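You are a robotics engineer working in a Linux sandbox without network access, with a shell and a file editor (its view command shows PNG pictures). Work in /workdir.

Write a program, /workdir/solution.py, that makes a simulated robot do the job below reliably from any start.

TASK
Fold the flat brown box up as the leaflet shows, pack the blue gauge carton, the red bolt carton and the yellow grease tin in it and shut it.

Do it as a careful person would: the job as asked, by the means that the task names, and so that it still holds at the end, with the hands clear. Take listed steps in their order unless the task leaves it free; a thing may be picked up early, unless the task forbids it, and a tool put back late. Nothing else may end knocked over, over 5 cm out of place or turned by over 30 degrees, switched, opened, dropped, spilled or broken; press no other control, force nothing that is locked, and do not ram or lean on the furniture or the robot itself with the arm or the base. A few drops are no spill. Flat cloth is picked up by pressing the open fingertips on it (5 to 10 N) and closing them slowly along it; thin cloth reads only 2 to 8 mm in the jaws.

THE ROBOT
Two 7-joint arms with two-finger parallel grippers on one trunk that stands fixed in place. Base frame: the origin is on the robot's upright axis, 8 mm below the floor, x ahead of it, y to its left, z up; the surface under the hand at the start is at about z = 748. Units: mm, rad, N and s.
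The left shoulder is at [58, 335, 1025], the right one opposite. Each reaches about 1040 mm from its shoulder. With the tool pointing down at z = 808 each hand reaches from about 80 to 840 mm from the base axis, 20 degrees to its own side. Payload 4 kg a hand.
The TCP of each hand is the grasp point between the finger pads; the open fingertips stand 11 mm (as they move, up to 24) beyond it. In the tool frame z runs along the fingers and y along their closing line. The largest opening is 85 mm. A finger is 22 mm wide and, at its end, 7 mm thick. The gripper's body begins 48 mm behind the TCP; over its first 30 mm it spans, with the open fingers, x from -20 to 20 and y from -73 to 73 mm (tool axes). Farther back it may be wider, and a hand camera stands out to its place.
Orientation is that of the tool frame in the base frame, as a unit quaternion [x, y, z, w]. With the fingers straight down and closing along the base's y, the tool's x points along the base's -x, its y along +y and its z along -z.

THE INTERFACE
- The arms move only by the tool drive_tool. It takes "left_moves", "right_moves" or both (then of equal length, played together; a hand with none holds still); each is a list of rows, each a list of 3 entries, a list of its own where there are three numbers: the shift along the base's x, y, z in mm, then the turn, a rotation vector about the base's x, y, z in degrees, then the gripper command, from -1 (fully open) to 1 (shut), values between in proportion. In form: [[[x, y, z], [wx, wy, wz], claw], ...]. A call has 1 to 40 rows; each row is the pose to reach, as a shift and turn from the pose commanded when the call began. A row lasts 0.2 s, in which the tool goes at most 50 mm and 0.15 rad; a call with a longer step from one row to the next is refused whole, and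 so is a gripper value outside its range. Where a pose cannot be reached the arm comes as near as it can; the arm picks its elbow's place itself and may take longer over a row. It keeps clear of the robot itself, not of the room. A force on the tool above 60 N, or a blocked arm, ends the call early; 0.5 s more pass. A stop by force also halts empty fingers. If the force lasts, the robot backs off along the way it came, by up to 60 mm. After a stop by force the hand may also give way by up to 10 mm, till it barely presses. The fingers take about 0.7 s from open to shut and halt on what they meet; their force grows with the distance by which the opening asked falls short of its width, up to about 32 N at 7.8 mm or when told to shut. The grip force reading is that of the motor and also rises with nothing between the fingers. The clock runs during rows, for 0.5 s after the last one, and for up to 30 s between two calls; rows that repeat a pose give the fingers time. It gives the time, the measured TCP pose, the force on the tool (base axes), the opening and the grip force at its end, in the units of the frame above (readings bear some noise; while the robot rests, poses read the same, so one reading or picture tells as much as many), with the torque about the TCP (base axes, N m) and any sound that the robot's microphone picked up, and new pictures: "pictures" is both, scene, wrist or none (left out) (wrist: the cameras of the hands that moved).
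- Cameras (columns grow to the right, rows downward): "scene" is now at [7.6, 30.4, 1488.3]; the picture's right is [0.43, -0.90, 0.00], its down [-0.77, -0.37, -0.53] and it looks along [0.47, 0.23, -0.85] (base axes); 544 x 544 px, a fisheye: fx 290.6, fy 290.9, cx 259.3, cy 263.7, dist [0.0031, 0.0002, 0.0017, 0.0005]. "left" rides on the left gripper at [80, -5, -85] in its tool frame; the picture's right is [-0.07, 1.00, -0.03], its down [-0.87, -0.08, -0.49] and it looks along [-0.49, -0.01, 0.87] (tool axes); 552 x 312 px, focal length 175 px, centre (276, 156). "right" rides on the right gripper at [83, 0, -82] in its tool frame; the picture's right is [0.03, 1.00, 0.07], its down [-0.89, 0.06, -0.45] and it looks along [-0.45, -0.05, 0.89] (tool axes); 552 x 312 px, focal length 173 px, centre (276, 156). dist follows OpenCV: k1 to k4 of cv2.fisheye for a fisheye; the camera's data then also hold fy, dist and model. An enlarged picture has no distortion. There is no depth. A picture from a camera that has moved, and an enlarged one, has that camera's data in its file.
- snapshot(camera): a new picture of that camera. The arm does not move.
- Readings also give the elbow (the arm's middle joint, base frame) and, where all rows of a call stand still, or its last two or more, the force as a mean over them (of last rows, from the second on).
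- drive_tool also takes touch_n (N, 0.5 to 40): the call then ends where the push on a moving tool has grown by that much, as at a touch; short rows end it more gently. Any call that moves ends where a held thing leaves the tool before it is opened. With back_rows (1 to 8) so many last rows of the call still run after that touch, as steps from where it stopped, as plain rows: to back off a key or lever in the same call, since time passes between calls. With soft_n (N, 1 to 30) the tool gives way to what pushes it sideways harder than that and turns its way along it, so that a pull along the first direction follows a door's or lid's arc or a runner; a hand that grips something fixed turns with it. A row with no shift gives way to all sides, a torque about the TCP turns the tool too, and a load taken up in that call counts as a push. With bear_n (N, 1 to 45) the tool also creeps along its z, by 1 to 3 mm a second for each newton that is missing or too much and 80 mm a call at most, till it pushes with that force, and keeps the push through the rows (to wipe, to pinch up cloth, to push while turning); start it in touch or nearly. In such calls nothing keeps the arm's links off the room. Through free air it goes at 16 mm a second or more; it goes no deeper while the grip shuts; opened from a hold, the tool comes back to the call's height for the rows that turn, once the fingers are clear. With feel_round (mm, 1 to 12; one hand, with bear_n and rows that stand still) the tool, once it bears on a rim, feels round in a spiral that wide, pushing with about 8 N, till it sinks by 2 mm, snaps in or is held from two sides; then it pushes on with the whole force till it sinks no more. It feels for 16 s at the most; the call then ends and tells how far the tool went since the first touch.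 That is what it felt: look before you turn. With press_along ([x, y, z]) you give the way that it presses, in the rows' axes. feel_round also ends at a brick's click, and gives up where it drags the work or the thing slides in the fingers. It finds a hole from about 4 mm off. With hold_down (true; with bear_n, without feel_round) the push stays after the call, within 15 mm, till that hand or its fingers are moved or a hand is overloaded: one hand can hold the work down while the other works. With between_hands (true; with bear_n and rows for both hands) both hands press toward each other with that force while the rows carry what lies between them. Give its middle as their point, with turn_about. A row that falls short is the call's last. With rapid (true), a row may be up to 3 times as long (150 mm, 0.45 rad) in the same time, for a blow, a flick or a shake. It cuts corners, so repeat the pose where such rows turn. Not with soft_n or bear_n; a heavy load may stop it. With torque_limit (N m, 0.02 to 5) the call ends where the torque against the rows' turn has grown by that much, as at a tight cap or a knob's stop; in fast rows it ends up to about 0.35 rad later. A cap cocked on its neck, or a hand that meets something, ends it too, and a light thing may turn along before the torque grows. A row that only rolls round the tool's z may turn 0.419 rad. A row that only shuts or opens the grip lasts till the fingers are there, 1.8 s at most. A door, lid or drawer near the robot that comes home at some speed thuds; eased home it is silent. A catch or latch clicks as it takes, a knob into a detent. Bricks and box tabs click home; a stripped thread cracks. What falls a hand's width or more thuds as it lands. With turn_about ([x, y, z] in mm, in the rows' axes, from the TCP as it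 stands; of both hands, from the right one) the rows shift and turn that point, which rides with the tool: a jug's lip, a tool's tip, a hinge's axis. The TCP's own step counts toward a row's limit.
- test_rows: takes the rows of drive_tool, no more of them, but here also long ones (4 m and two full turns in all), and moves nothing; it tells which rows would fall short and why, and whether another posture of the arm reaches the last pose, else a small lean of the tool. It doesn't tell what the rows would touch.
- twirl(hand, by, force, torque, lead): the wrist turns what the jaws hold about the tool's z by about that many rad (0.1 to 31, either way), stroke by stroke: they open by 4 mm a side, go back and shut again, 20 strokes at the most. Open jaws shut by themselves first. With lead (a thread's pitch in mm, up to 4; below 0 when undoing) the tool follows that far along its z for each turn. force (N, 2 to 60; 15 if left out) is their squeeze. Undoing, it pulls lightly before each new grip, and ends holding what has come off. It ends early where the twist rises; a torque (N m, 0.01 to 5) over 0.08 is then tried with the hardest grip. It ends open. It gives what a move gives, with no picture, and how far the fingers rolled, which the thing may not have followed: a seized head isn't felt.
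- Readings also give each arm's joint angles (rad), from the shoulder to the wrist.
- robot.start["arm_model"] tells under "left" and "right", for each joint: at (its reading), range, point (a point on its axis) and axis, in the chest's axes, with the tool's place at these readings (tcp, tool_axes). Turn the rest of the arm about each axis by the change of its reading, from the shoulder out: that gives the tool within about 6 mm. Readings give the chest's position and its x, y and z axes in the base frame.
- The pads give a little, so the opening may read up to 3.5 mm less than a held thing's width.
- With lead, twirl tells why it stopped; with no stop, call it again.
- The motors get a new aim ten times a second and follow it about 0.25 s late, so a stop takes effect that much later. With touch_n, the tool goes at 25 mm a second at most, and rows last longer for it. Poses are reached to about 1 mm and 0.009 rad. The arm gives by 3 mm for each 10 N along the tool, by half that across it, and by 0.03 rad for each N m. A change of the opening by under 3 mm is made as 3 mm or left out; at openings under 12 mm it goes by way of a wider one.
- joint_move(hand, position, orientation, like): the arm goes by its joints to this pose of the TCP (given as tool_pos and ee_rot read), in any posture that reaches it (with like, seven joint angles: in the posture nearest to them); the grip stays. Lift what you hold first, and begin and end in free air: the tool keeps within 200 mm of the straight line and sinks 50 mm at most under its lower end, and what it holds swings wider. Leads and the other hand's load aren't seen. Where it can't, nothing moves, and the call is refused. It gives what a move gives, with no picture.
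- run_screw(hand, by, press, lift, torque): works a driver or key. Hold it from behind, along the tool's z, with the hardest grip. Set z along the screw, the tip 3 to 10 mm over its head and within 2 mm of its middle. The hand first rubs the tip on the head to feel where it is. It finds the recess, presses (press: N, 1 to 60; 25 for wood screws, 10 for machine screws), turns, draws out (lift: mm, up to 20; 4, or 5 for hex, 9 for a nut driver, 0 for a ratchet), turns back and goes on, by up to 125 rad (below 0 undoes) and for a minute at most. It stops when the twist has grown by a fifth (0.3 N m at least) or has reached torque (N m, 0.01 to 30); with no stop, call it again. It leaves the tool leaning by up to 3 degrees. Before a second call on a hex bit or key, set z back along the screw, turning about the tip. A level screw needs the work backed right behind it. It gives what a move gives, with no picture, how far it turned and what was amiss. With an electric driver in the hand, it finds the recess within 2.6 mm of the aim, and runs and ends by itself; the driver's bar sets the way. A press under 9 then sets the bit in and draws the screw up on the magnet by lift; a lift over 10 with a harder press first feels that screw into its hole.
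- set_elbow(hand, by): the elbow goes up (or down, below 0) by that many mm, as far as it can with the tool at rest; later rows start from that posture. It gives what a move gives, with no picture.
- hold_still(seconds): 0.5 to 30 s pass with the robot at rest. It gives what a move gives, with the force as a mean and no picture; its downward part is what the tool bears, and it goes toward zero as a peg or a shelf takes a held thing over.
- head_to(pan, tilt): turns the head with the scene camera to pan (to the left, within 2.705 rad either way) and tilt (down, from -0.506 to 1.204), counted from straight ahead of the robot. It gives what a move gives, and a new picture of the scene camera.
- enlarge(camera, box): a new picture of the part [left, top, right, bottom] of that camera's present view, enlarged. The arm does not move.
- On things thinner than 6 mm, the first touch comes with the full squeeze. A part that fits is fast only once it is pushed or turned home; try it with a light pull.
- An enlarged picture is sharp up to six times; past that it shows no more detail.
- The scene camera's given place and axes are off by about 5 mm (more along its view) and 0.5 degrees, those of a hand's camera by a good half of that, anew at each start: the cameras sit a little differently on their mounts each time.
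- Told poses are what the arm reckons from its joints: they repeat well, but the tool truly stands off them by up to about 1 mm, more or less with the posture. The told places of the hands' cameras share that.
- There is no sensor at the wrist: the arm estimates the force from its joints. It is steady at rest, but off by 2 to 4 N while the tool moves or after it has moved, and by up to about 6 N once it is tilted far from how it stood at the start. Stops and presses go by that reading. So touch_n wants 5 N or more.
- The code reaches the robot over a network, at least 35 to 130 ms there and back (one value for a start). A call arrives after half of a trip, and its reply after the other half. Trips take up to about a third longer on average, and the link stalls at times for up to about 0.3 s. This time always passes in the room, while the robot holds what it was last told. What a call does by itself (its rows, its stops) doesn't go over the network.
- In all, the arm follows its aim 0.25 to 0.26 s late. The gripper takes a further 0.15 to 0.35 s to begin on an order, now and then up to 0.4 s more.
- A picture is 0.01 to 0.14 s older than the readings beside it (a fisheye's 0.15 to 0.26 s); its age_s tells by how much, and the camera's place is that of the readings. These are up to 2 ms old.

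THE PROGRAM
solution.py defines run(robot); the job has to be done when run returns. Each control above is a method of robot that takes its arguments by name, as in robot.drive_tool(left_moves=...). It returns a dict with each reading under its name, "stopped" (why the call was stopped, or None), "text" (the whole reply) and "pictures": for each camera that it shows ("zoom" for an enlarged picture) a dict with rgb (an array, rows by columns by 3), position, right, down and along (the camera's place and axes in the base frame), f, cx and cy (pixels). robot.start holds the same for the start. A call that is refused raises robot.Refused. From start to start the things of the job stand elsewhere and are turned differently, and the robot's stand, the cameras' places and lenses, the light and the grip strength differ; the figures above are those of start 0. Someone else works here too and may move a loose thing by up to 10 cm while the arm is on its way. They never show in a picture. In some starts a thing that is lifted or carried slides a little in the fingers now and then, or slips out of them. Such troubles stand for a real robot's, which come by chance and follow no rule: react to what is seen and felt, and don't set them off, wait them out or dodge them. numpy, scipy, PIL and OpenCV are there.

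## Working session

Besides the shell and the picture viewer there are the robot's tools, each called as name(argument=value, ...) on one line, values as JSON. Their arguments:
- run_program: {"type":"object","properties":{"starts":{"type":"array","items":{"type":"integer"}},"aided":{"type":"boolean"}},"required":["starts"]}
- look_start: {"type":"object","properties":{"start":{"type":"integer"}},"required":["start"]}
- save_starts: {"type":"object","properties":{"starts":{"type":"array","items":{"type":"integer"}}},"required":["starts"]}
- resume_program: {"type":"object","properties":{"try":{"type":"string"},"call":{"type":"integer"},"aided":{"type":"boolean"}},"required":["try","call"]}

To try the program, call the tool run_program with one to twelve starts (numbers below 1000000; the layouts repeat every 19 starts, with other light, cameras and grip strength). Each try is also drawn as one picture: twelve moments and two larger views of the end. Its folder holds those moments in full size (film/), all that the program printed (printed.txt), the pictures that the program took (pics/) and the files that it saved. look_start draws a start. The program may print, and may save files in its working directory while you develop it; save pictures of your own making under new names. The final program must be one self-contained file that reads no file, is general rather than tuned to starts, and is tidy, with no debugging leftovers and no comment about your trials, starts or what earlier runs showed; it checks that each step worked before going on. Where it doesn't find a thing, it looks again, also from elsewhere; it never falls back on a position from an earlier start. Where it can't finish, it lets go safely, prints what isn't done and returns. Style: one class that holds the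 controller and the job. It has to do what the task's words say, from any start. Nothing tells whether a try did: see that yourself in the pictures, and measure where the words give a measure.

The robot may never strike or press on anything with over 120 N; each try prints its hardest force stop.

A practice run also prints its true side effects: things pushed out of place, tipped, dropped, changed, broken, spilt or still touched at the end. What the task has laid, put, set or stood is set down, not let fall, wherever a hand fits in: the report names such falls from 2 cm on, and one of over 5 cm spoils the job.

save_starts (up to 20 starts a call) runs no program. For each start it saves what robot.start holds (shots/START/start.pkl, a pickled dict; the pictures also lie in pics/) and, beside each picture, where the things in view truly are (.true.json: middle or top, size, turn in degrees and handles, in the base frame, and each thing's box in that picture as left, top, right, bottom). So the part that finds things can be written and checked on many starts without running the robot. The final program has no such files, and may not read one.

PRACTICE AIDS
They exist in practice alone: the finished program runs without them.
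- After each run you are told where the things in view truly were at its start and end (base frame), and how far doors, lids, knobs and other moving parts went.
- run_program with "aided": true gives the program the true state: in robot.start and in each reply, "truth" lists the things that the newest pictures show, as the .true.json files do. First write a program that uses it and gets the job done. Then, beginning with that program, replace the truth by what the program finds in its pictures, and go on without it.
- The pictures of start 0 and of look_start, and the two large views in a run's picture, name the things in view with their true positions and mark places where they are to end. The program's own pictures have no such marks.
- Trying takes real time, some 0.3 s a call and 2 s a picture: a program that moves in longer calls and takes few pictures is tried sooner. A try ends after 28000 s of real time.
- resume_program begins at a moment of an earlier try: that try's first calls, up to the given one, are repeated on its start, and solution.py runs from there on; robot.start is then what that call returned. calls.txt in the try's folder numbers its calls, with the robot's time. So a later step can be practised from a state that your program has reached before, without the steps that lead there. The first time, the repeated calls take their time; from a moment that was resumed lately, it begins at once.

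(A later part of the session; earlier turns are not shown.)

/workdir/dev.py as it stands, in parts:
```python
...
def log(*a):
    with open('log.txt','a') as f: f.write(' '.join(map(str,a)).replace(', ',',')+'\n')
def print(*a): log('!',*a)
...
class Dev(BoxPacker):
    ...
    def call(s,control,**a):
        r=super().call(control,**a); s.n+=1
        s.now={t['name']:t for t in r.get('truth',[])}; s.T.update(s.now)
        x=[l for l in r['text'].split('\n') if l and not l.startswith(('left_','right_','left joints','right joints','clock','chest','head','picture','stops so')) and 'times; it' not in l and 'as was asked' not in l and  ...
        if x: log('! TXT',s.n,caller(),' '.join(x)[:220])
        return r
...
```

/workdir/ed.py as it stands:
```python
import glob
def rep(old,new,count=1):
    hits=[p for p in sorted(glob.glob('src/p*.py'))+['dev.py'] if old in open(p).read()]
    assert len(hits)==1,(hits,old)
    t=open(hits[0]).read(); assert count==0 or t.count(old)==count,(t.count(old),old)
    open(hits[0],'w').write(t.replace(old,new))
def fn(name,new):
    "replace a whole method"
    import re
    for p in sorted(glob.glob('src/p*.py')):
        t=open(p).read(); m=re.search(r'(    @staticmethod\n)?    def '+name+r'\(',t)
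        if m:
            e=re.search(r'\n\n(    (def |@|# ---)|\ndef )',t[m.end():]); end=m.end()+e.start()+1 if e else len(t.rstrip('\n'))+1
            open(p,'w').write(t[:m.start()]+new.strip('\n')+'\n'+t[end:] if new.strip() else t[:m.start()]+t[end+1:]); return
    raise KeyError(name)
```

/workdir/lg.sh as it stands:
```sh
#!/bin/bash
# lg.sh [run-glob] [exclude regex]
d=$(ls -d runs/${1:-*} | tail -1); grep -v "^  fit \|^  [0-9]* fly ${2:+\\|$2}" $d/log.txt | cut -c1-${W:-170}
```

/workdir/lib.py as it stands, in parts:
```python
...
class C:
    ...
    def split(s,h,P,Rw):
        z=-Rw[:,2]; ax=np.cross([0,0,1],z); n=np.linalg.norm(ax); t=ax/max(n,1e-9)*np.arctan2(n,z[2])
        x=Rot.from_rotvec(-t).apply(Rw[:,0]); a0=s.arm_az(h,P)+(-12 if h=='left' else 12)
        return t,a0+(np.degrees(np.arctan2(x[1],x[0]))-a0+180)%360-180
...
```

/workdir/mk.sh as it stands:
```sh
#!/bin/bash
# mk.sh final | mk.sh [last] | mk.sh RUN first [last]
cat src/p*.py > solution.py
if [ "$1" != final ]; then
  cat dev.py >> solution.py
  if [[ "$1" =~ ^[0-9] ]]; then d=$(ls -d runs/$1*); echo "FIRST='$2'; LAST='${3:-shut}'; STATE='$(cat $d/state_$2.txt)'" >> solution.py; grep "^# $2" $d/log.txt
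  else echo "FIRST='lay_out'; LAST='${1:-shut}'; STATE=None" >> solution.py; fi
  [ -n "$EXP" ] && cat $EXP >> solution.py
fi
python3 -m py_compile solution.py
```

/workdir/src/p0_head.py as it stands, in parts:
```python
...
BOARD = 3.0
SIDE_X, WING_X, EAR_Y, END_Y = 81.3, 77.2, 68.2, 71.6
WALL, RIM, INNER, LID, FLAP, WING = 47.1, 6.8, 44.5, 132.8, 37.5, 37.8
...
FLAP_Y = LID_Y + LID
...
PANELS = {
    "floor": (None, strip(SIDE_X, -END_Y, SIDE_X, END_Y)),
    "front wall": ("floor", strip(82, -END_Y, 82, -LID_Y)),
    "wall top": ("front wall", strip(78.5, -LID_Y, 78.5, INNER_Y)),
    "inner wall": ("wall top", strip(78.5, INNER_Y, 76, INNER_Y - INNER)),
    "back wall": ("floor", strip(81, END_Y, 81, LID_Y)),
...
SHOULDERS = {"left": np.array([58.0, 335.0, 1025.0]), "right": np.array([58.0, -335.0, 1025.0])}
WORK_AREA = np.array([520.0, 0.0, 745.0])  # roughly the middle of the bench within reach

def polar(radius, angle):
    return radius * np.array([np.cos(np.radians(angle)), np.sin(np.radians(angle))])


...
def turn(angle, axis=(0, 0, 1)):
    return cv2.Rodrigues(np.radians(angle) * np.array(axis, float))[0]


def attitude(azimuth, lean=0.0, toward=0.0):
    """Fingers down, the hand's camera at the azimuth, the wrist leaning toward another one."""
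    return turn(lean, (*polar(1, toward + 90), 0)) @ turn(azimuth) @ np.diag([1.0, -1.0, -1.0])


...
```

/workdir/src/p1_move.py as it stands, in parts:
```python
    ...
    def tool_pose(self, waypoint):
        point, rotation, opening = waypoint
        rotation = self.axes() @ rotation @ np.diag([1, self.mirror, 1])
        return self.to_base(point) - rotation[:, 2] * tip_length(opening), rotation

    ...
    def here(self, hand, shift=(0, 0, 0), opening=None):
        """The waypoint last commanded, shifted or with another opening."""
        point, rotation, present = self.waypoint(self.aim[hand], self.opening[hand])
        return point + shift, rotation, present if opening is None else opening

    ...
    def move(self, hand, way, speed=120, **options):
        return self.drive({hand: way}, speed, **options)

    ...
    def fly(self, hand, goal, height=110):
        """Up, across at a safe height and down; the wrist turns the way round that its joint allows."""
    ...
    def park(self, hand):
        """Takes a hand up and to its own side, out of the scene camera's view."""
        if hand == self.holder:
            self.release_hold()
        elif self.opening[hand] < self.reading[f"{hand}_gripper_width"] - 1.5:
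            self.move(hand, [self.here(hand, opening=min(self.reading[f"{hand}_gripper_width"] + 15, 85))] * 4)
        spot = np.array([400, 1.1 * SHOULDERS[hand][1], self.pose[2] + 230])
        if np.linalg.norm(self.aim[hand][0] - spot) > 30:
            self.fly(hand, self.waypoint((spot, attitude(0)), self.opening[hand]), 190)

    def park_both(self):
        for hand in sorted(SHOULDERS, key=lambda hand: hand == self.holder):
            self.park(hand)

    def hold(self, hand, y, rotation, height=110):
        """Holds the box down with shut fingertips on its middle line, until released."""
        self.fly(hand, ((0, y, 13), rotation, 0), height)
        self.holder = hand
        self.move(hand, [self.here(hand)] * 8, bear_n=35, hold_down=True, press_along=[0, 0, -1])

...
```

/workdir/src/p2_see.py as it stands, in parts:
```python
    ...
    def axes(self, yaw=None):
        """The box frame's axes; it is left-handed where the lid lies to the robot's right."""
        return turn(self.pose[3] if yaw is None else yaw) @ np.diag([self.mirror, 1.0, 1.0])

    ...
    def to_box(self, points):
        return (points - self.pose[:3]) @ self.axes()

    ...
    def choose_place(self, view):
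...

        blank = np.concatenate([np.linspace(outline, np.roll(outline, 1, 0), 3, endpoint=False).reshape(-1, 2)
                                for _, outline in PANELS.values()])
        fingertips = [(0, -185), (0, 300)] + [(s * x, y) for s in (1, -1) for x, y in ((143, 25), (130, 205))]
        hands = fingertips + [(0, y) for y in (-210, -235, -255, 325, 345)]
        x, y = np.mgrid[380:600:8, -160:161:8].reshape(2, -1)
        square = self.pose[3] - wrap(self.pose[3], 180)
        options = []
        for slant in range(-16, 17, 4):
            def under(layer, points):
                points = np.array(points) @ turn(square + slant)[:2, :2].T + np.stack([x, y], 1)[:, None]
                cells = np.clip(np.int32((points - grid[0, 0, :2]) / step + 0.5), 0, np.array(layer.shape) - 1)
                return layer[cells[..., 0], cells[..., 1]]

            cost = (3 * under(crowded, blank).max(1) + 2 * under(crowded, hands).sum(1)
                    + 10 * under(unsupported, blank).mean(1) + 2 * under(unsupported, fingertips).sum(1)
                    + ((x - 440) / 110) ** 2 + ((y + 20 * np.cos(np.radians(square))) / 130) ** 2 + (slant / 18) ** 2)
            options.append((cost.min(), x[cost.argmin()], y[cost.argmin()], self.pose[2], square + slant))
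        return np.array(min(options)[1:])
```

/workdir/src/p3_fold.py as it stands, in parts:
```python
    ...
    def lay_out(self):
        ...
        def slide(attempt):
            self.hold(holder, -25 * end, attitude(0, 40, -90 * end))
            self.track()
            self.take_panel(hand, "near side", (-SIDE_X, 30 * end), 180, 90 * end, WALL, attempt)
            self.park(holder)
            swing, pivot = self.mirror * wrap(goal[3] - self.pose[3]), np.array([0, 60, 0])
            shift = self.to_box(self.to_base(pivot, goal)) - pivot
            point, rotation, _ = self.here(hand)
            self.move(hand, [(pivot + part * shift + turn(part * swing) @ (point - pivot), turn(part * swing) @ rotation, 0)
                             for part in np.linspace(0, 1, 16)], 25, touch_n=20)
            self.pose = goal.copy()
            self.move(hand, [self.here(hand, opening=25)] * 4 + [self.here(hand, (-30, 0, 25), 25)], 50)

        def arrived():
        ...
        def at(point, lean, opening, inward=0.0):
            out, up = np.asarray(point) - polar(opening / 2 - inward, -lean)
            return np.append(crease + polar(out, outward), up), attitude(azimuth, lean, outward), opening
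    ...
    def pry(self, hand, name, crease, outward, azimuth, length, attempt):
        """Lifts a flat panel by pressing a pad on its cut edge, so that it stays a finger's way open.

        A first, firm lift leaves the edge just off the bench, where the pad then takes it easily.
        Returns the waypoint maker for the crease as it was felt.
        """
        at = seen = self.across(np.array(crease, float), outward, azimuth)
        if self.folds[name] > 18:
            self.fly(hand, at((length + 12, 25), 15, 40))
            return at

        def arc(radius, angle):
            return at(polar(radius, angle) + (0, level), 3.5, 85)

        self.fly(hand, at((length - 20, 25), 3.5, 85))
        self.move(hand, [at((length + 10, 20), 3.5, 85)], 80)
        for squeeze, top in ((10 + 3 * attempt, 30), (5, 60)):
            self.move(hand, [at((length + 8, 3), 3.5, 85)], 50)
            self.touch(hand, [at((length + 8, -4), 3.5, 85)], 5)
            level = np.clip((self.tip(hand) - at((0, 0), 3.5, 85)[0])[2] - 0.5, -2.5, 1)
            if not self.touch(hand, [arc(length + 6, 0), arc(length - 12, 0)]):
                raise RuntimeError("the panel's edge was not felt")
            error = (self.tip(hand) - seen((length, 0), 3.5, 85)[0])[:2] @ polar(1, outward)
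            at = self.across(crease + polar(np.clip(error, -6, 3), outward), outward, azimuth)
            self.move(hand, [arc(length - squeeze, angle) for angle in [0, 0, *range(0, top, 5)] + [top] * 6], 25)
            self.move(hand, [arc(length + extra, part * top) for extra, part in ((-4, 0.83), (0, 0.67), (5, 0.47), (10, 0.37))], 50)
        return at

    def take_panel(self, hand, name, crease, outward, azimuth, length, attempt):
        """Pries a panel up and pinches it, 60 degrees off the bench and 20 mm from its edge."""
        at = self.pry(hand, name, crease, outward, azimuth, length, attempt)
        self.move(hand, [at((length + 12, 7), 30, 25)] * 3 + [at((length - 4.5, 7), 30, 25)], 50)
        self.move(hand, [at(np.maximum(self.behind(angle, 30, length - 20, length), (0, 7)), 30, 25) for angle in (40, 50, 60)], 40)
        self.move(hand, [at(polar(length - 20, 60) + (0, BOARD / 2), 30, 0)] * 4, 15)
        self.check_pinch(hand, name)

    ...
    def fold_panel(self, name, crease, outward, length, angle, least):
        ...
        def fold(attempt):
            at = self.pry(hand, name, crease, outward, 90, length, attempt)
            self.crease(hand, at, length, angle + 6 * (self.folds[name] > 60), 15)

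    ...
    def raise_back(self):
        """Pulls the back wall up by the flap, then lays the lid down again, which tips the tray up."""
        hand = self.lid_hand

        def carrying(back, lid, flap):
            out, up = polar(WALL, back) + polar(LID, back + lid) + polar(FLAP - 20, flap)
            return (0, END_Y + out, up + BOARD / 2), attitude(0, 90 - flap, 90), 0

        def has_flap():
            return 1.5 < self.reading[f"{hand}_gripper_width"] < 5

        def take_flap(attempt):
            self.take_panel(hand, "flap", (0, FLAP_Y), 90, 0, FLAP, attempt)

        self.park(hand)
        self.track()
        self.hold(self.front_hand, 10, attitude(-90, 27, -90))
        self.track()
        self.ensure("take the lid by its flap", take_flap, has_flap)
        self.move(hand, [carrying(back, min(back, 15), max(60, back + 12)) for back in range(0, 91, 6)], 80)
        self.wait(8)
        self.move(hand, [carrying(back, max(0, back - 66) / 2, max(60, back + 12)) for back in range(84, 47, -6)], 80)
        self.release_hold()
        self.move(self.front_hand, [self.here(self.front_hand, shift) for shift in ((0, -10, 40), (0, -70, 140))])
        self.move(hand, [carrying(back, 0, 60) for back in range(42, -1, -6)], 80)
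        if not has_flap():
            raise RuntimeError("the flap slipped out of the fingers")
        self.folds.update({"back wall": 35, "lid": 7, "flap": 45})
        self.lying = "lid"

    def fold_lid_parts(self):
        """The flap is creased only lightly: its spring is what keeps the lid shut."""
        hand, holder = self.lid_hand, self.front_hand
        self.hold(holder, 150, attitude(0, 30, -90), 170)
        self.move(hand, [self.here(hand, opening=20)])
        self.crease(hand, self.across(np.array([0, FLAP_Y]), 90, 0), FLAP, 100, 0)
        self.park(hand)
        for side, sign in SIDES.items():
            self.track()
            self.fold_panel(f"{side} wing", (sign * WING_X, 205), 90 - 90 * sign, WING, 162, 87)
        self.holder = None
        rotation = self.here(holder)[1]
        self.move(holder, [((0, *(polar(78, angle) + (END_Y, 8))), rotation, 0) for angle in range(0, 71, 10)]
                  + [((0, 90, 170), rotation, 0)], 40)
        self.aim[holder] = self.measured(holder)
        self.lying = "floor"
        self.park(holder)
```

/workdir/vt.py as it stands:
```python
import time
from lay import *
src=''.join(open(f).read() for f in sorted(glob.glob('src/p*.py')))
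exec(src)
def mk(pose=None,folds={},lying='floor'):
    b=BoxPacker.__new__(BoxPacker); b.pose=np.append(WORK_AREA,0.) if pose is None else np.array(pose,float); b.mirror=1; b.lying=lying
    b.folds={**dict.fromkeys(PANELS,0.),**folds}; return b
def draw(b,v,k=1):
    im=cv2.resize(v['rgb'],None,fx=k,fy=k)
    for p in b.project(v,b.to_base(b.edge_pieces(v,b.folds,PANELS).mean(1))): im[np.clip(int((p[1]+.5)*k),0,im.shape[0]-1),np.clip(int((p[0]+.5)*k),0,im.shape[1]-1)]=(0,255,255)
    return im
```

resume_program(try="043_start0", call=229, aided=true)

```text
start 0: the program ran to its end; ended at 649 s after 0 calls; force stops 0; side effects: none; picture: runs/044_start0/film.png
truly, at the start (base frame, mm): flat brown box middle [502.0, -74.0, 750.0], turned 54.0 degrees; blue gauge carton middle [757.0, -11.0, 759.0], turned 79.0 degrees; flat brown box inside top [501.0, -73.0, 751.0], turned 54.0 degrees; red bolt carton middle [714.0, 164.0, 757.0], turned -166.0 degrees; yellow grease tin middle [756.0, -99.0, 759.0], turned -109.0 degrees; flat brown box right lid wing middle [407.0, 114.0, 750.0], turned to 0.0 degrees (shut 90.0, open 0.0); flat brown box right back ear middle [488.0, 67.0, 750.0], turned to 0.0 degrees (shut 90.0, open 0.0); flat brown box left side middle [439.0, -159.0, 750.0], turned to 0.0 degrees (shut 90.0, open 0.0); flat brown box right side middle [564.0, 10.0, 750.0], turned to -0.0 degrees (shut 90.0, open 0.0); flat brown box lid middle [353.0, 36.0, 750.0], turned to -0.0 degrees (shut 90.0, open 0.0); flat brown box left back ear middle [363.0, -102.0, 750.0], turned to 0.0 degrees (shut 90.0, open 0.0); flat brown box left front ear middle [518.0, -216.0, 750.0], turned to -0.0 degrees (shut 90.0, open 0.0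); flat brown box back wall middle [425.0, -18.0, 750.0], turned to -0.0 degrees (shut 90.0, open 0.0); flat brown box lid flap middle [284.0, 87.0, 750.0], turned to -0.0 degrees (shut 90.0, open 0.0); yellow towel middle [435.0, 496.0, 773.0], its own corners [[457.0, 509.0, 751.0], [495.0, 569.0, 765.0], [479.0, 565.0, 807.0], [421.0, 341.0, 757.0]], 23% lying open; flat brown box front wall middle [579.0, -131.0, 750.0], turned to -0.0 degrees (shut 90.0, open 0.0)
truly, at the end (base frame, mm): flat brown box middle [505.0, -49.0, 750.0], turned 1.0 degrees; blue gauge carton middle [757.0, -11.0, 759.0], turned 79.0 degrees; flat brown box inside top [505.0, -48.0, 751.0], turned 1.0 degrees; red bolt carton middle [714.0, 164.0, 757.0], turned -166.0 degrees; yellow grease tin middle [756.0, -99.0, 759.0], turned -109.0 degrees; yellow towel middle [435.0, 496.0, 773.0], its own corners [[457.0, 509.0, 751.0], [495.0, 569.0, 765.0], [479.0, 565.0, 807.0], [421.0, 341.0, 757.0]], 23% lying open; flat brown box lid flap middle [503.0, 165.0, 881.0], turned to 45.4 degrees (shut 90.0, open 0.0); flat brown box left lid wing middle [428.0, 102.0, 834.0], turned to 94.5 degrees (shut 90.0, open 0.0); flat brown box lid middle [503.0, 112.0, 819.0], turned to 6.2 degrees (shut 90.0, open 0.0); flat brown box wall top middle [505.0, -118.0, 797.0], turned to 82.8 degrees (shut 90.0, open 0.0); flat brown box left front ear middle [453.0, -118.0, 774.0], turned to 89.6 degrees (shut 90.0, open 0.0); flat brown box front wall middle [505.0, -121.0, 774.0], turned to 89.4 degrees (shut 90.0, open 0.0); lantern handle middle [683.0, -539.0, 895.0], turned -129.0 degrees; flat brown box inner wall middle [505.0, -114.0, 775.0], turned to 96.3 degrees (shut 90.0, open 0.0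); flat brown box right lid wing middle [579.0, 104.0, 834.0], turned to 95.5 degrees (shut 90.0, open 0.0); lantern hood middle [683.0, -539.0, 850.0], turned -129.0 degrees
truly, parts that move: flat brown box right lid wing turns from 90 (shut) to 0 (open) degrees: 0 at the start, 0 to 159.3 on the way, 95.5 at the end; flat brown box right back ear turns from 90 (shut) to 0 (open) degrees: 0 at the start, -7 to 140 on the way, 83.5 at the end; flat brown box left side turns from 90 (shut) to 0 (open) degrees: 0 at the start, 0 to 139.2 on the way, 88.8 at the end; flat brown box right side turns from 90 (shut) to 0 (open) degrees: -0 at the start, -0 to 137.8 on the way, 88.8 at the end; flat brown box lid turns from 90 (shut) to 0 (open) degrees: -0 at the start, -0.2 to 11.6 on the way, 6.2 at the end; flat brown box left back ear turns from 90 (shut) to 0 (open) degrees: 0 at the start, -9.9 to 141.1 on the way, 83.5 at the end; flat brown box left front ear turns from 90 (shut) to 0 (open) degrees: -0 at the start, -9.9 to 144 on the way, 89.6 at the end; flat brown box back wall turns from 90 (shut) to 0 (open) degrees: -0 at the start, -0.1 to 84.6 on the way, 33.8 at the end
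```

```bash
cd /workdir && ./lg.sh
```

```text
! [12,9,22,110,-4,60,11]
! [-59,54,-105,108,-128,-91,125]
! ["right joints allow a turn about the tool's z of: [6.109,-1.222]"]
# end 229 649.0 
```

```bash
cd /workdir; cat > x.py <<'E'
def exp(s):
    h='right'
    J=lambda t: log('!',t,s.reading['clock'],np.degrees(s.reading[h+'_joint angles']).astype(int).tolist(),s.reading[h+'_tool_pos'])
    for lean in (0,30,55):
        try:
            p=np.array([400,-368,980.])+284*np.array([np.sin(np.radians(lean)),0,1-np.cos(np.radians(lean))])
            s.call('joint_move',hand=h,position=p.tolist(),orientation=Rotation.from_matrix(attitude(0,lean,180)).as_quat().tolist(),like=[0,.15,0,1.9,0,1.05-np.radians(lean),0]); J(lean); break
        except s.robot.Refused as e: log('!',lean,e)
E
EXP=x.py ./mk.sh 043_start0 pack
```

```text
# pack call 229 t 649.0
```

resume_program(try="043_start0", call=229, aided=true)

```text
start 0: the program ran to its end; ended at 659 s after 1 calls; force stops 0; side effects: none; picture: runs/045_start0/film.png
truly, at the start (base frame, mm): flat brown box middle [502.0, -74.0, 750.0], turned 54.0 degrees; blue gauge carton middle [757.0, -11.0, 759.0], turned 79.0 degrees; flat brown box inside top [501.0, -73.0, 751.0], turned 54.0 degrees; red bolt carton middle [714.0, 164.0, 757.0], turned -166.0 degrees; yellow grease tin middle [756.0, -99.0, 759.0], turned -109.0 degrees; flat brown box right lid wing middle [407.0, 114.0, 750.0], turned to 0.0 degrees (shut 90.0, open 0.0); flat brown box right back ear middle [488.0, 67.0, 750.0], turned to 0.0 degrees (shut 90.0, open 0.0); flat brown box left side middle [439.0, -159.0, 750.0], turned to 0.0 degrees (shut 90.0, open 0.0); flat brown box right side middle [564.0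, 10.0, 750.0], turned to -0.0 degrees (shut 90.0, open 0.0); flat brown box lid middle [353.0, 36.0, 750.0], turned to -0.0 degrees (shut 90.0, open 0.0); flat brown box left back ear middle [363.0, -102.0, 750.0], turned to 0.0 degrees (shut 90.0, open 0.0); flat brown box left front ear middle [518.0, -216.0, 750.0], turned to -0.0 degrees (shut 90.0, open 0.0); flat brown box back wall middle [425.0, -18.0, 750.0], turned to -0.0 degrees (shut 90.0, open 0.0); flat brown box lid flap middle [284.0, 87.0, 750.0], turned to -0.0 degrees (shut 90.0, open 0.0); yellow towel middle [435.0, 496.0, 773.0], its own corners [[457.0, 509.0, 751.0], [495.0, 569.0, 765.0], [479.0, 565.0, 807.0], [421.0, 341.0, 757.0]], 23% lying open; flat brown box front wall middle [579.0, -131.0, 750.0], turned to -0.0 degrees (shut 90.0, open 0.0)
truly, at the end (base frame, mm): flat brown box middle [505.0, -49.0, 750.0], turned 1.0 degrees; blue gauge carton middle [757.0, -11.0, 759.0], turned 79.0 degrees; flat brown box inside top [505.0, -48.0, 751.0], turned 1.0 degrees; red bolt carton middle [714.0, 164.0, 757.0], turned -166.0 degrees; yellow grease tin middle [756.0, -99.0, 759.0], turned -109.0 degrees; yellow towel middle [435.0, 496.0, 773.0], its own corners [[457.0, 509.0, 751.0], [495.0, 569.0, 765.0], [479.0, 565.0, 807.0], [421.0, 341.0, 757.0]], 23% lying open; flat brown box lid flap middle [503.0, 165.0, 881.0], turned to 45.4 degrees (shut 90.0, open 0.0); flat brown box left lid wing middle [428.0, 102.0, 834.0], turned to 94.5 degrees (shut 90.0, open 0.0); flat brown box lid middle [503.0, 112.0, 819.0], turned to 6.2 degrees (shut 90.0, open 0.0); flat brown box wall top middle [505.0, -118.0, 797.0], turned to 82.8 degrees (shut 90.0, open 0.0); flat brown box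 front wall middle [505.0, -121.0, 774.0], turned to 89.4 degrees (shut 90.0, open 0.0); lantern handle middle [683.0, -539.0, 895.0], turned -129.0 degrees; flat brown box inner wall middle [505.0, -114.0, 775.0], turned to 96.3 degrees (shut 90.0, open 0.0); flat brown box right lid wing middle [579.0, 104.0, 834.0], turned to 95.5 degrees (shut 90.0, open 0.0); lantern hood middle [683.0, -539.0, 850.0], turned -129.0 degrees; orange lantern middle [665.0, -525.0, 822.0], turned -129.0 degrees
truly, parts that move: flat brown box right lid wing turns from 90 (shut) to 0 (open) degrees: 0 at the start, 0 to 95.5 on the way, 95.5 at the end; flat brown box right back ear turns from 90 (shut) to 0 (open) degrees: 0 at the start, 0 to 0 on the way, 0 at the end; flat brown box left side turns from 90 (shut) to 0 (open) degrees: 0 at the start, 0 to 0 on the way, 0 at the end; flat brown box right side turns from 90 (shut) to 0 (open) degrees: -0 at the start, -0 to -0 on the way, -0 at the end; flat brown box lid turns from 90 (shut) to 0 (open) degrees: -0 at the start, -0 to 6.2 on the way, 6.2 at the end; flat brown box left back ear turns from 90 (shut) to 0 (open) degrees: 0 at the start, 0 to 0 on the way, 0 at the end; flat brown box left front ear turns from 90 (shut) to 0 (open) degrees: -0 at the start, -0 to -0 on the way, -0 at the end; flat brown box back wall turns from 90 (shut) to 0 (open) degrees: -0 at the start, -0 to -0 on the way, -0 at the end
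```

```bash
cd /workdir && ./lg.sh
```

```text
! 0 659.2 [-7,8,-1,109,0,61,6] [399.9,-368.0,980.2]
# end 230 659.2 
```

```bash
cd /workdir && cat > dry.py <<'E'
from vt import *
import collections
class Dry(BoxPacker):
    def __init__(s):
        s.pose=np.array([480,-20,745.,0]); s.mirror=1.; s.folds=dict.fromkeys(PANELS,0.); s.lying='floor'; s.lid_hand,s.front_hand='left','right'
        s.aim={h:(np.array([400,1.1*SHOULDERS[h][1],980.]),attitude(0)) for h in SHOULDERS}; s.opening=dict(left=85,right=85); s.holder=None; s.rec=[]
        s.reading={'left_joint angles':[0,0,0,0,0,1,0],'right_joint angles':[0,0,0,0,0,1,0],'left_gripper_width':3,'right_gripper_width':9.5}; s.sounds=[]
    def measured(s,h): return s.aim[h]
    def drive(s,ways,speed,**o):
        f=sys._getframe(1); names=[]
        while f: names.append(f.f_code.co_name); f=f.f_back
        names=[n for n in names if n not in('move','touch','fly','ensure','fold','<module>','sweep','close','fold_panel')]
        for h,rows in s.rows(ways,speed).items():
            for r in rows:
                p,R=s.tool_pose(r)
                if 'park' not in names: s.rec.append((h+':'+names[-1]+'/'+names[0],s.to_box(p-309*R[:,2]),R[:,2]))
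            s.aim[h]=(p,R); s.opening[h]=r[2]
        s.sounds=['click']*2; return True
    def wait(s,t): pass
    def track(s): pass
    def look(s): pass
    def fit_fold(s,v,n): return 90
d=Dry()
for n in ('raise_sides','fold_ears','fold_front','raise_back','fold_lid_parts','shut'): getattr(d,n)()
N=np.array([r[0] for r in d.rec]); Wr=np.array([r[1] for r in d.rec]); Z=np.array([r[2] for r in d.rec]); S=np.array([SHOULDERS[n.split(':')[0]] for n in N])
def ev(x,y,a,z=740):
    w=Wr@turn(a).T+(x,y,z)-S; D=np.linalg.norm(w,axis=1); u=w/D[:,None]; up=np.array([0,0,1.])-u*u[:,2:]; up/=np.linalg.norm(up,axis=1)[:,None]
    c=np.clip((315**2+D**2-420**2)/(2*315*D),-1,1); f=u*c[:,None]-up*np.sqrt(1-c*c)[:,None]
    return D,np.degrees(np.arccos((f*(Z@turn(a).T)).sum(1)))
if __name__=='__main__':
    D,J=ev(480,-20,0)
    for n in dict.fromkeys(N):
        m=N==n; print(n,int(D[m].min()),Wr[m][D[m].argmin()].astype(int),int(D[m].max()),int(J[m].min()),int(J[m].max()))
    for y in (100,50,0,-50,-100,-150): print(y,' '.join('%d/%d/%d'%(D.min(),D.max(),J.max()) for D,J in (ev(x,y,0) for x in (400,430,460,500,540,580))))
E
python3 dry.py
```

```text
right:raise_sides/hold 428 [ -26 -282  446] 436 40 60
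left:raise_sides/pry 408 [-81 278 497] 630 28 68
left:raise_sides/crease 396 [-198   30  329] 702 20 87
left:fold_ears/fold_ear 392 [-97 245 476] 606 30 61
left:fold_ears/hold 427 [-73 374 530] 458 32 59
right:fold_ears/fold_ear 380 [-114 -103  357] 590 27 59
right:fold_front/pry 426 [ -70 -320  526] 483 29 59
right:fold_front/curl_front 430 [   0 -242  330] 470 30 45
right:fold_front/roll_front 422 [   0 -312  297] 499 33 56
right:fold_front/lock_front 492 [  0 -68 347] 503 39 47
right:raise_back/hold 427 [ -74 -335  532] 472 31 59
left:raise_back/pry 427 [-80 388 538] 459 27 59
left:raise_back/take_panel 424 [  0 360 330] 433 30 43
left:raise_back/raise_back 428 [  0 426 305] 621 42 82
right:raise_back/release_hold 457 [   0 -141  317] 459 31 33
right:raise_back/raise_back 460 [   0 -146  360] 476 35 52
right:fold_lid_parts/hold 476 [   0 -211  480] 545 30 52
left:fold_lid_parts/fold_lid_parts 428 [  0 427 305] 428 42 42
left:fold_lid_parts/crease 283 [-185  205  329] 627 7 71
left:fold_lid_parts/pry 356 [-100  205  318] 548 15 59
right:fold_lid_parts/fold_lid_parts 496 [  0 -68 370] 516 30 45
right:shut/swing_lid 421 [ -20 -327  411] 427 47 59
left:shut/swing_lid 424 [  0 317 308] 472 40 75
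right:shut/tuck_flap 422 [   0 -312  286] 427 48 54
left:shut/tuck_flap 438 [  0 240 315] 485 31 39
100 165/580/83 194/608/84 223/636/85 262/674/87 301/712/91 340/750/108
50 181/599/78 207/626/79 235/654/80 272/691/84 310/728/98 348/766/109
0 208/622/75 231/648/77 256/675/80 290/711/90 326/747/107 363/784/109
-50 242/648/79 262/673/81 285/699/85 316/734/103 349/769/108 384/804/109
-100 272/677/85 298/701/87 318/726/95 347/759/107 377/793/108 409/828/116
-150 252/708/91 279/731/98 307/755/106 345/787/107 383/820/116 421/853/115
```

```bash
cd /workdir && python3 - <<'E'
from ed import *
fn('behind','')
fn('take_panel','''
    def push_over(self, hand, at, length, angle, lean, opening, lap=10):
        """Gets a pad behind a panel that stands open, lapping its edge, and pushes it to an angle."""
        low = 3 + lean / 8

        def pushing(to):
            edge = polar(length, to) + polar(BOARD / 2, to - 90) + (0, BOARD / 2)
            out, up = edge - polar(lap, max(to, 90 - lean))
            return at((out, max(up, low)), lean, opening)

        self.move(hand, [at((length + 11, low), lean, opening)] * 3 + [at((length - 3, low), lean, opening)], 50)
        self.move(hand, [pushing(to) for to in [*range(32, angle, 8), angle]], 40)
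        return pushing

    def pinch(self, hand, at, length, angle, opening):
        """Takes a panel that stands open between the fingers, at an angle to the bench."""
        self.push_over(hand, at, length, angle, 90 - angle, opening, 20)
        self.move(hand, [at(polar(length - 20, angle) + (0, BOARD / 2), 90 - angle, 0)] * 5, 25)
''')
fn('check_pinch','''
    def has_board(self, hand):
        return 1.5 < self.reading[f"{hand}_gripper_width"] < 5
''')
fn('crease','''
    def crease(self, hand, at, length, angle, lean, opening, seconds):
        """Folds a panel that stands open over to an angle, holds it there and lets it spring back."""
        pushing = self.push_over(hand, at, length, angle, lean, opening)
        if seconds:
            self.wait(seconds)
        self.move(hand, [pushing(to) for to in range(angle - 25, int(0.4 * angle), -15)]
                  + [at((85 - 0.4 * angle, 80), 5, opening)], 100)
''')
rep("self.fly(hand, at((length + 12, 25), 15, 40))","self.fly(hand, at((length + 12, 25), 3.5, 85))")
rep("angle + 6 * (self.folds[name] > 60), 15)","angle + 6 * (self.folds[name] > 60), 5, 70, 15)")
rep("FLAP, 100, 0)","FLAP, 100, 15, 40, 0)")
rep('''            self.take_panel(hand, "near side", (-SIDE_X, 30 * end), 180, 90 * end, WALL, attempt)
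''','''            self.pinch(hand, self.pry(hand, "near side", (-SIDE_X, 30 * end), 180, 90 * end, WALL, attempt), WALL, 82, 70)
            if not self.has_board(hand):
                raise RuntimeError("the side is not between the fingers")
''')
rep('''            self.move(hand, [self.here(hand, opening=25)] * 4 + [self.here(hand, (-30, 0, 25), 25)], 50)
''','''            self.hold(holder, -25 * end, attitude(0, 40, -90 * end))
            self.move(hand, [self.here(hand, opening=60)] * 5)
''')
rep('''        def has_flap():
            return 1.5 < self.reading[f"{hand}_gripper_width"] < 5

''','')
rep('''self.take_panel(hand, "flap", (0, FLAP_Y), 90, 0, FLAP, attempt)''','''self.pinch(hand, self.pry(hand, "flap", (0, FLAP_Y), 90, 0, FLAP, attempt), FLAP, 60, 25)''')
rep("take_flap, has_flap)","take_flap, lambda: self.has_board(hand))")
rep("if not has_flap():","if not self.has_board(hand):")
rep('''self.opening[hand]), 190)

''','''self.opening[hand]), 190)
        if np.abs(np.subtract(self.reading[f"{hand}_joint angles"], REST_POSTURE)).max() > 0.7:
            with suppress(self.robot.Refused):
                self.call("joint_move", hand=hand, position=spot.tolist(), orientation=[1, 0, 0, 0], like=REST_POSTURE)
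            self.aim[hand] = self.measured(hand)

''')
rep("self.pose[2] + 230])","self.pose[2] + 245])")
rep("WORK_AREA = np","REST_POSTURE = [0.0, 0.15, 0.0, 1.9, 0.0, 1.1, 0.0]  # elbow up, wrist unwound (rad)\nWORK_AREA = np")
rep("import re\n","import re\nfrom contextlib import suppress\n")
E
sed -i 's/\[0,0,0,0,0,1,0\]/REST_POSTURE/g' dry.py; python3 dry.py | grep 'sides\|parts\|/.*/'
```

```text
right:raise_sides/hold 428 [ -26 -282  446] 436 40 60
left:raise_sides/pry 416 [-81 278 512] 630 28 68
left:raise_sides/push_over 441 [-126   30  330] 639 27 63
left:raise_sides/crease 469 [-92  30 359] 623 34 67
right:fold_lid_parts/hold 476 [   0 -211  480] 545 30 52
left:fold_lid_parts/fold_lid_parts 428 [  0 427 305] 428 42 42
left:fold_lid_parts/push_over 346 [-113  205  330] 558 14 51
left:fold_lid_parts/crease 385 [-73 205 355] 542 23 57
left:fold_lid_parts/pry 356 [-100  205  318] 548 15 62
right:fold_lid_parts/fold_lid_parts 496 [  0 -68 370] 516 30 45
100 234/578/83 264/602/84 293/627/85 333/660/87 372/694/89 412/729/91
50 246/551/78 274/576/79 302/602/80 341/636/82 379/672/84 418/707/86
0 266/561/75 292/586/77 319/612/79 356/647/82 393/682/86 431/718/91
-50 294/591/79 318/614/81 343/638/84 377/672/87 412/706/92 448/741/99
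-100 272/627/85 298/644/87 324/667/89 360/699/94 397/732/101 434/766/116
-150 252/665/91 279/681/94 307/699/98 345/729/105 383/761/116 421/793/115
```

```bash
cd /workdir && python3 - <<'E'
from ed import *
t=open('src/p2_see.py').read(); a=t.index("        for slant in range(-16"); b=t.index("            options.append((cost.min()")
t=t[:a]+'''        for slant in range(-16, 17, 4):
            def placed(points):
                return np.array(points) @ self.axes(square + slant)[:2, :2].T + np.stack([x, y], 1)[:, None]

            def under(layer, points):
                cells = np.clip(np.int32((placed(points) - grid[0, 0, :2]) / step + 0.5), 0, np.array(layer.shape) - 1)
                return layer[cells[..., 0], cells[..., 1]]

            stretch = np.linalg.norm(placed([(-113, 205), (126, 30)]) - SHOULDERS[self.lid_hand][:2], axis=2)
            cost = (3 * under(crowded, blank).max(1) + 2 * under(crowded, hands).sum(1)
                    + 10 * under(unsupported, blank).mean(1) + 2 * under(unsupported, fingertips).sum(1)
                    + np.abs(stretch - np.clip(stretch, 255, 705)).sum(1) / 8
                    + ((x - 450) / 110) ** 2 + ((y + 10 * self.mirror) / 130) ** 2 + (slant / 18) ** 2)
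'''+t[b:]
open('src/p2_see.py','w').write(t)
E
cat > sm.py <<'E'
import sys,glob,re
run=sys.argv[1] if len(sys.argv)>1 else sorted(glob.glob('runs/*'))[-1][5:8]
for d in sorted(glob.glob(f'runs/{run}*'),key=lambda d:int(d.split('start')[1])):
    print('==',d[5:]); seen=set(); stage=''
    for l in open(d+'/log.txt'):
        l=l.rstrip()
        if l.startswith('# end'): print(l[:170])
        elif l.startswith('#'): stage=l.split()[1]+'@'+l.split()[3]
        elif l.startswith('!') and 'heard: click,click' not in l and 'roll_front stopped in row' not in l:
            k=re.sub(r'[\d.]+','',l)
            if k not in seen: print(stage,l[1:].replace('out of reach,approached as far as the arm can','OOR').replace(' (1 is at the shoulder)','').split('Not done')[0][:900 if 'CRASH' in l else 170])
            seen.add(k)
        elif not l.startswith((' ','*','!')): print(l)
        elif ' fold ' in l and l.startswith('*') and 'None' not in l and abs(float(l.split()[-1])-float(l.split()[-2]))>6: print(l)
        elif ' track [' in l and max(abs(float(v)) for v in re.findall(r'-?\d+\.\d',l))>3 and stage[:3]!='lay': print(stage,l)
E
./mk.sh
```

```text
(no output)
```

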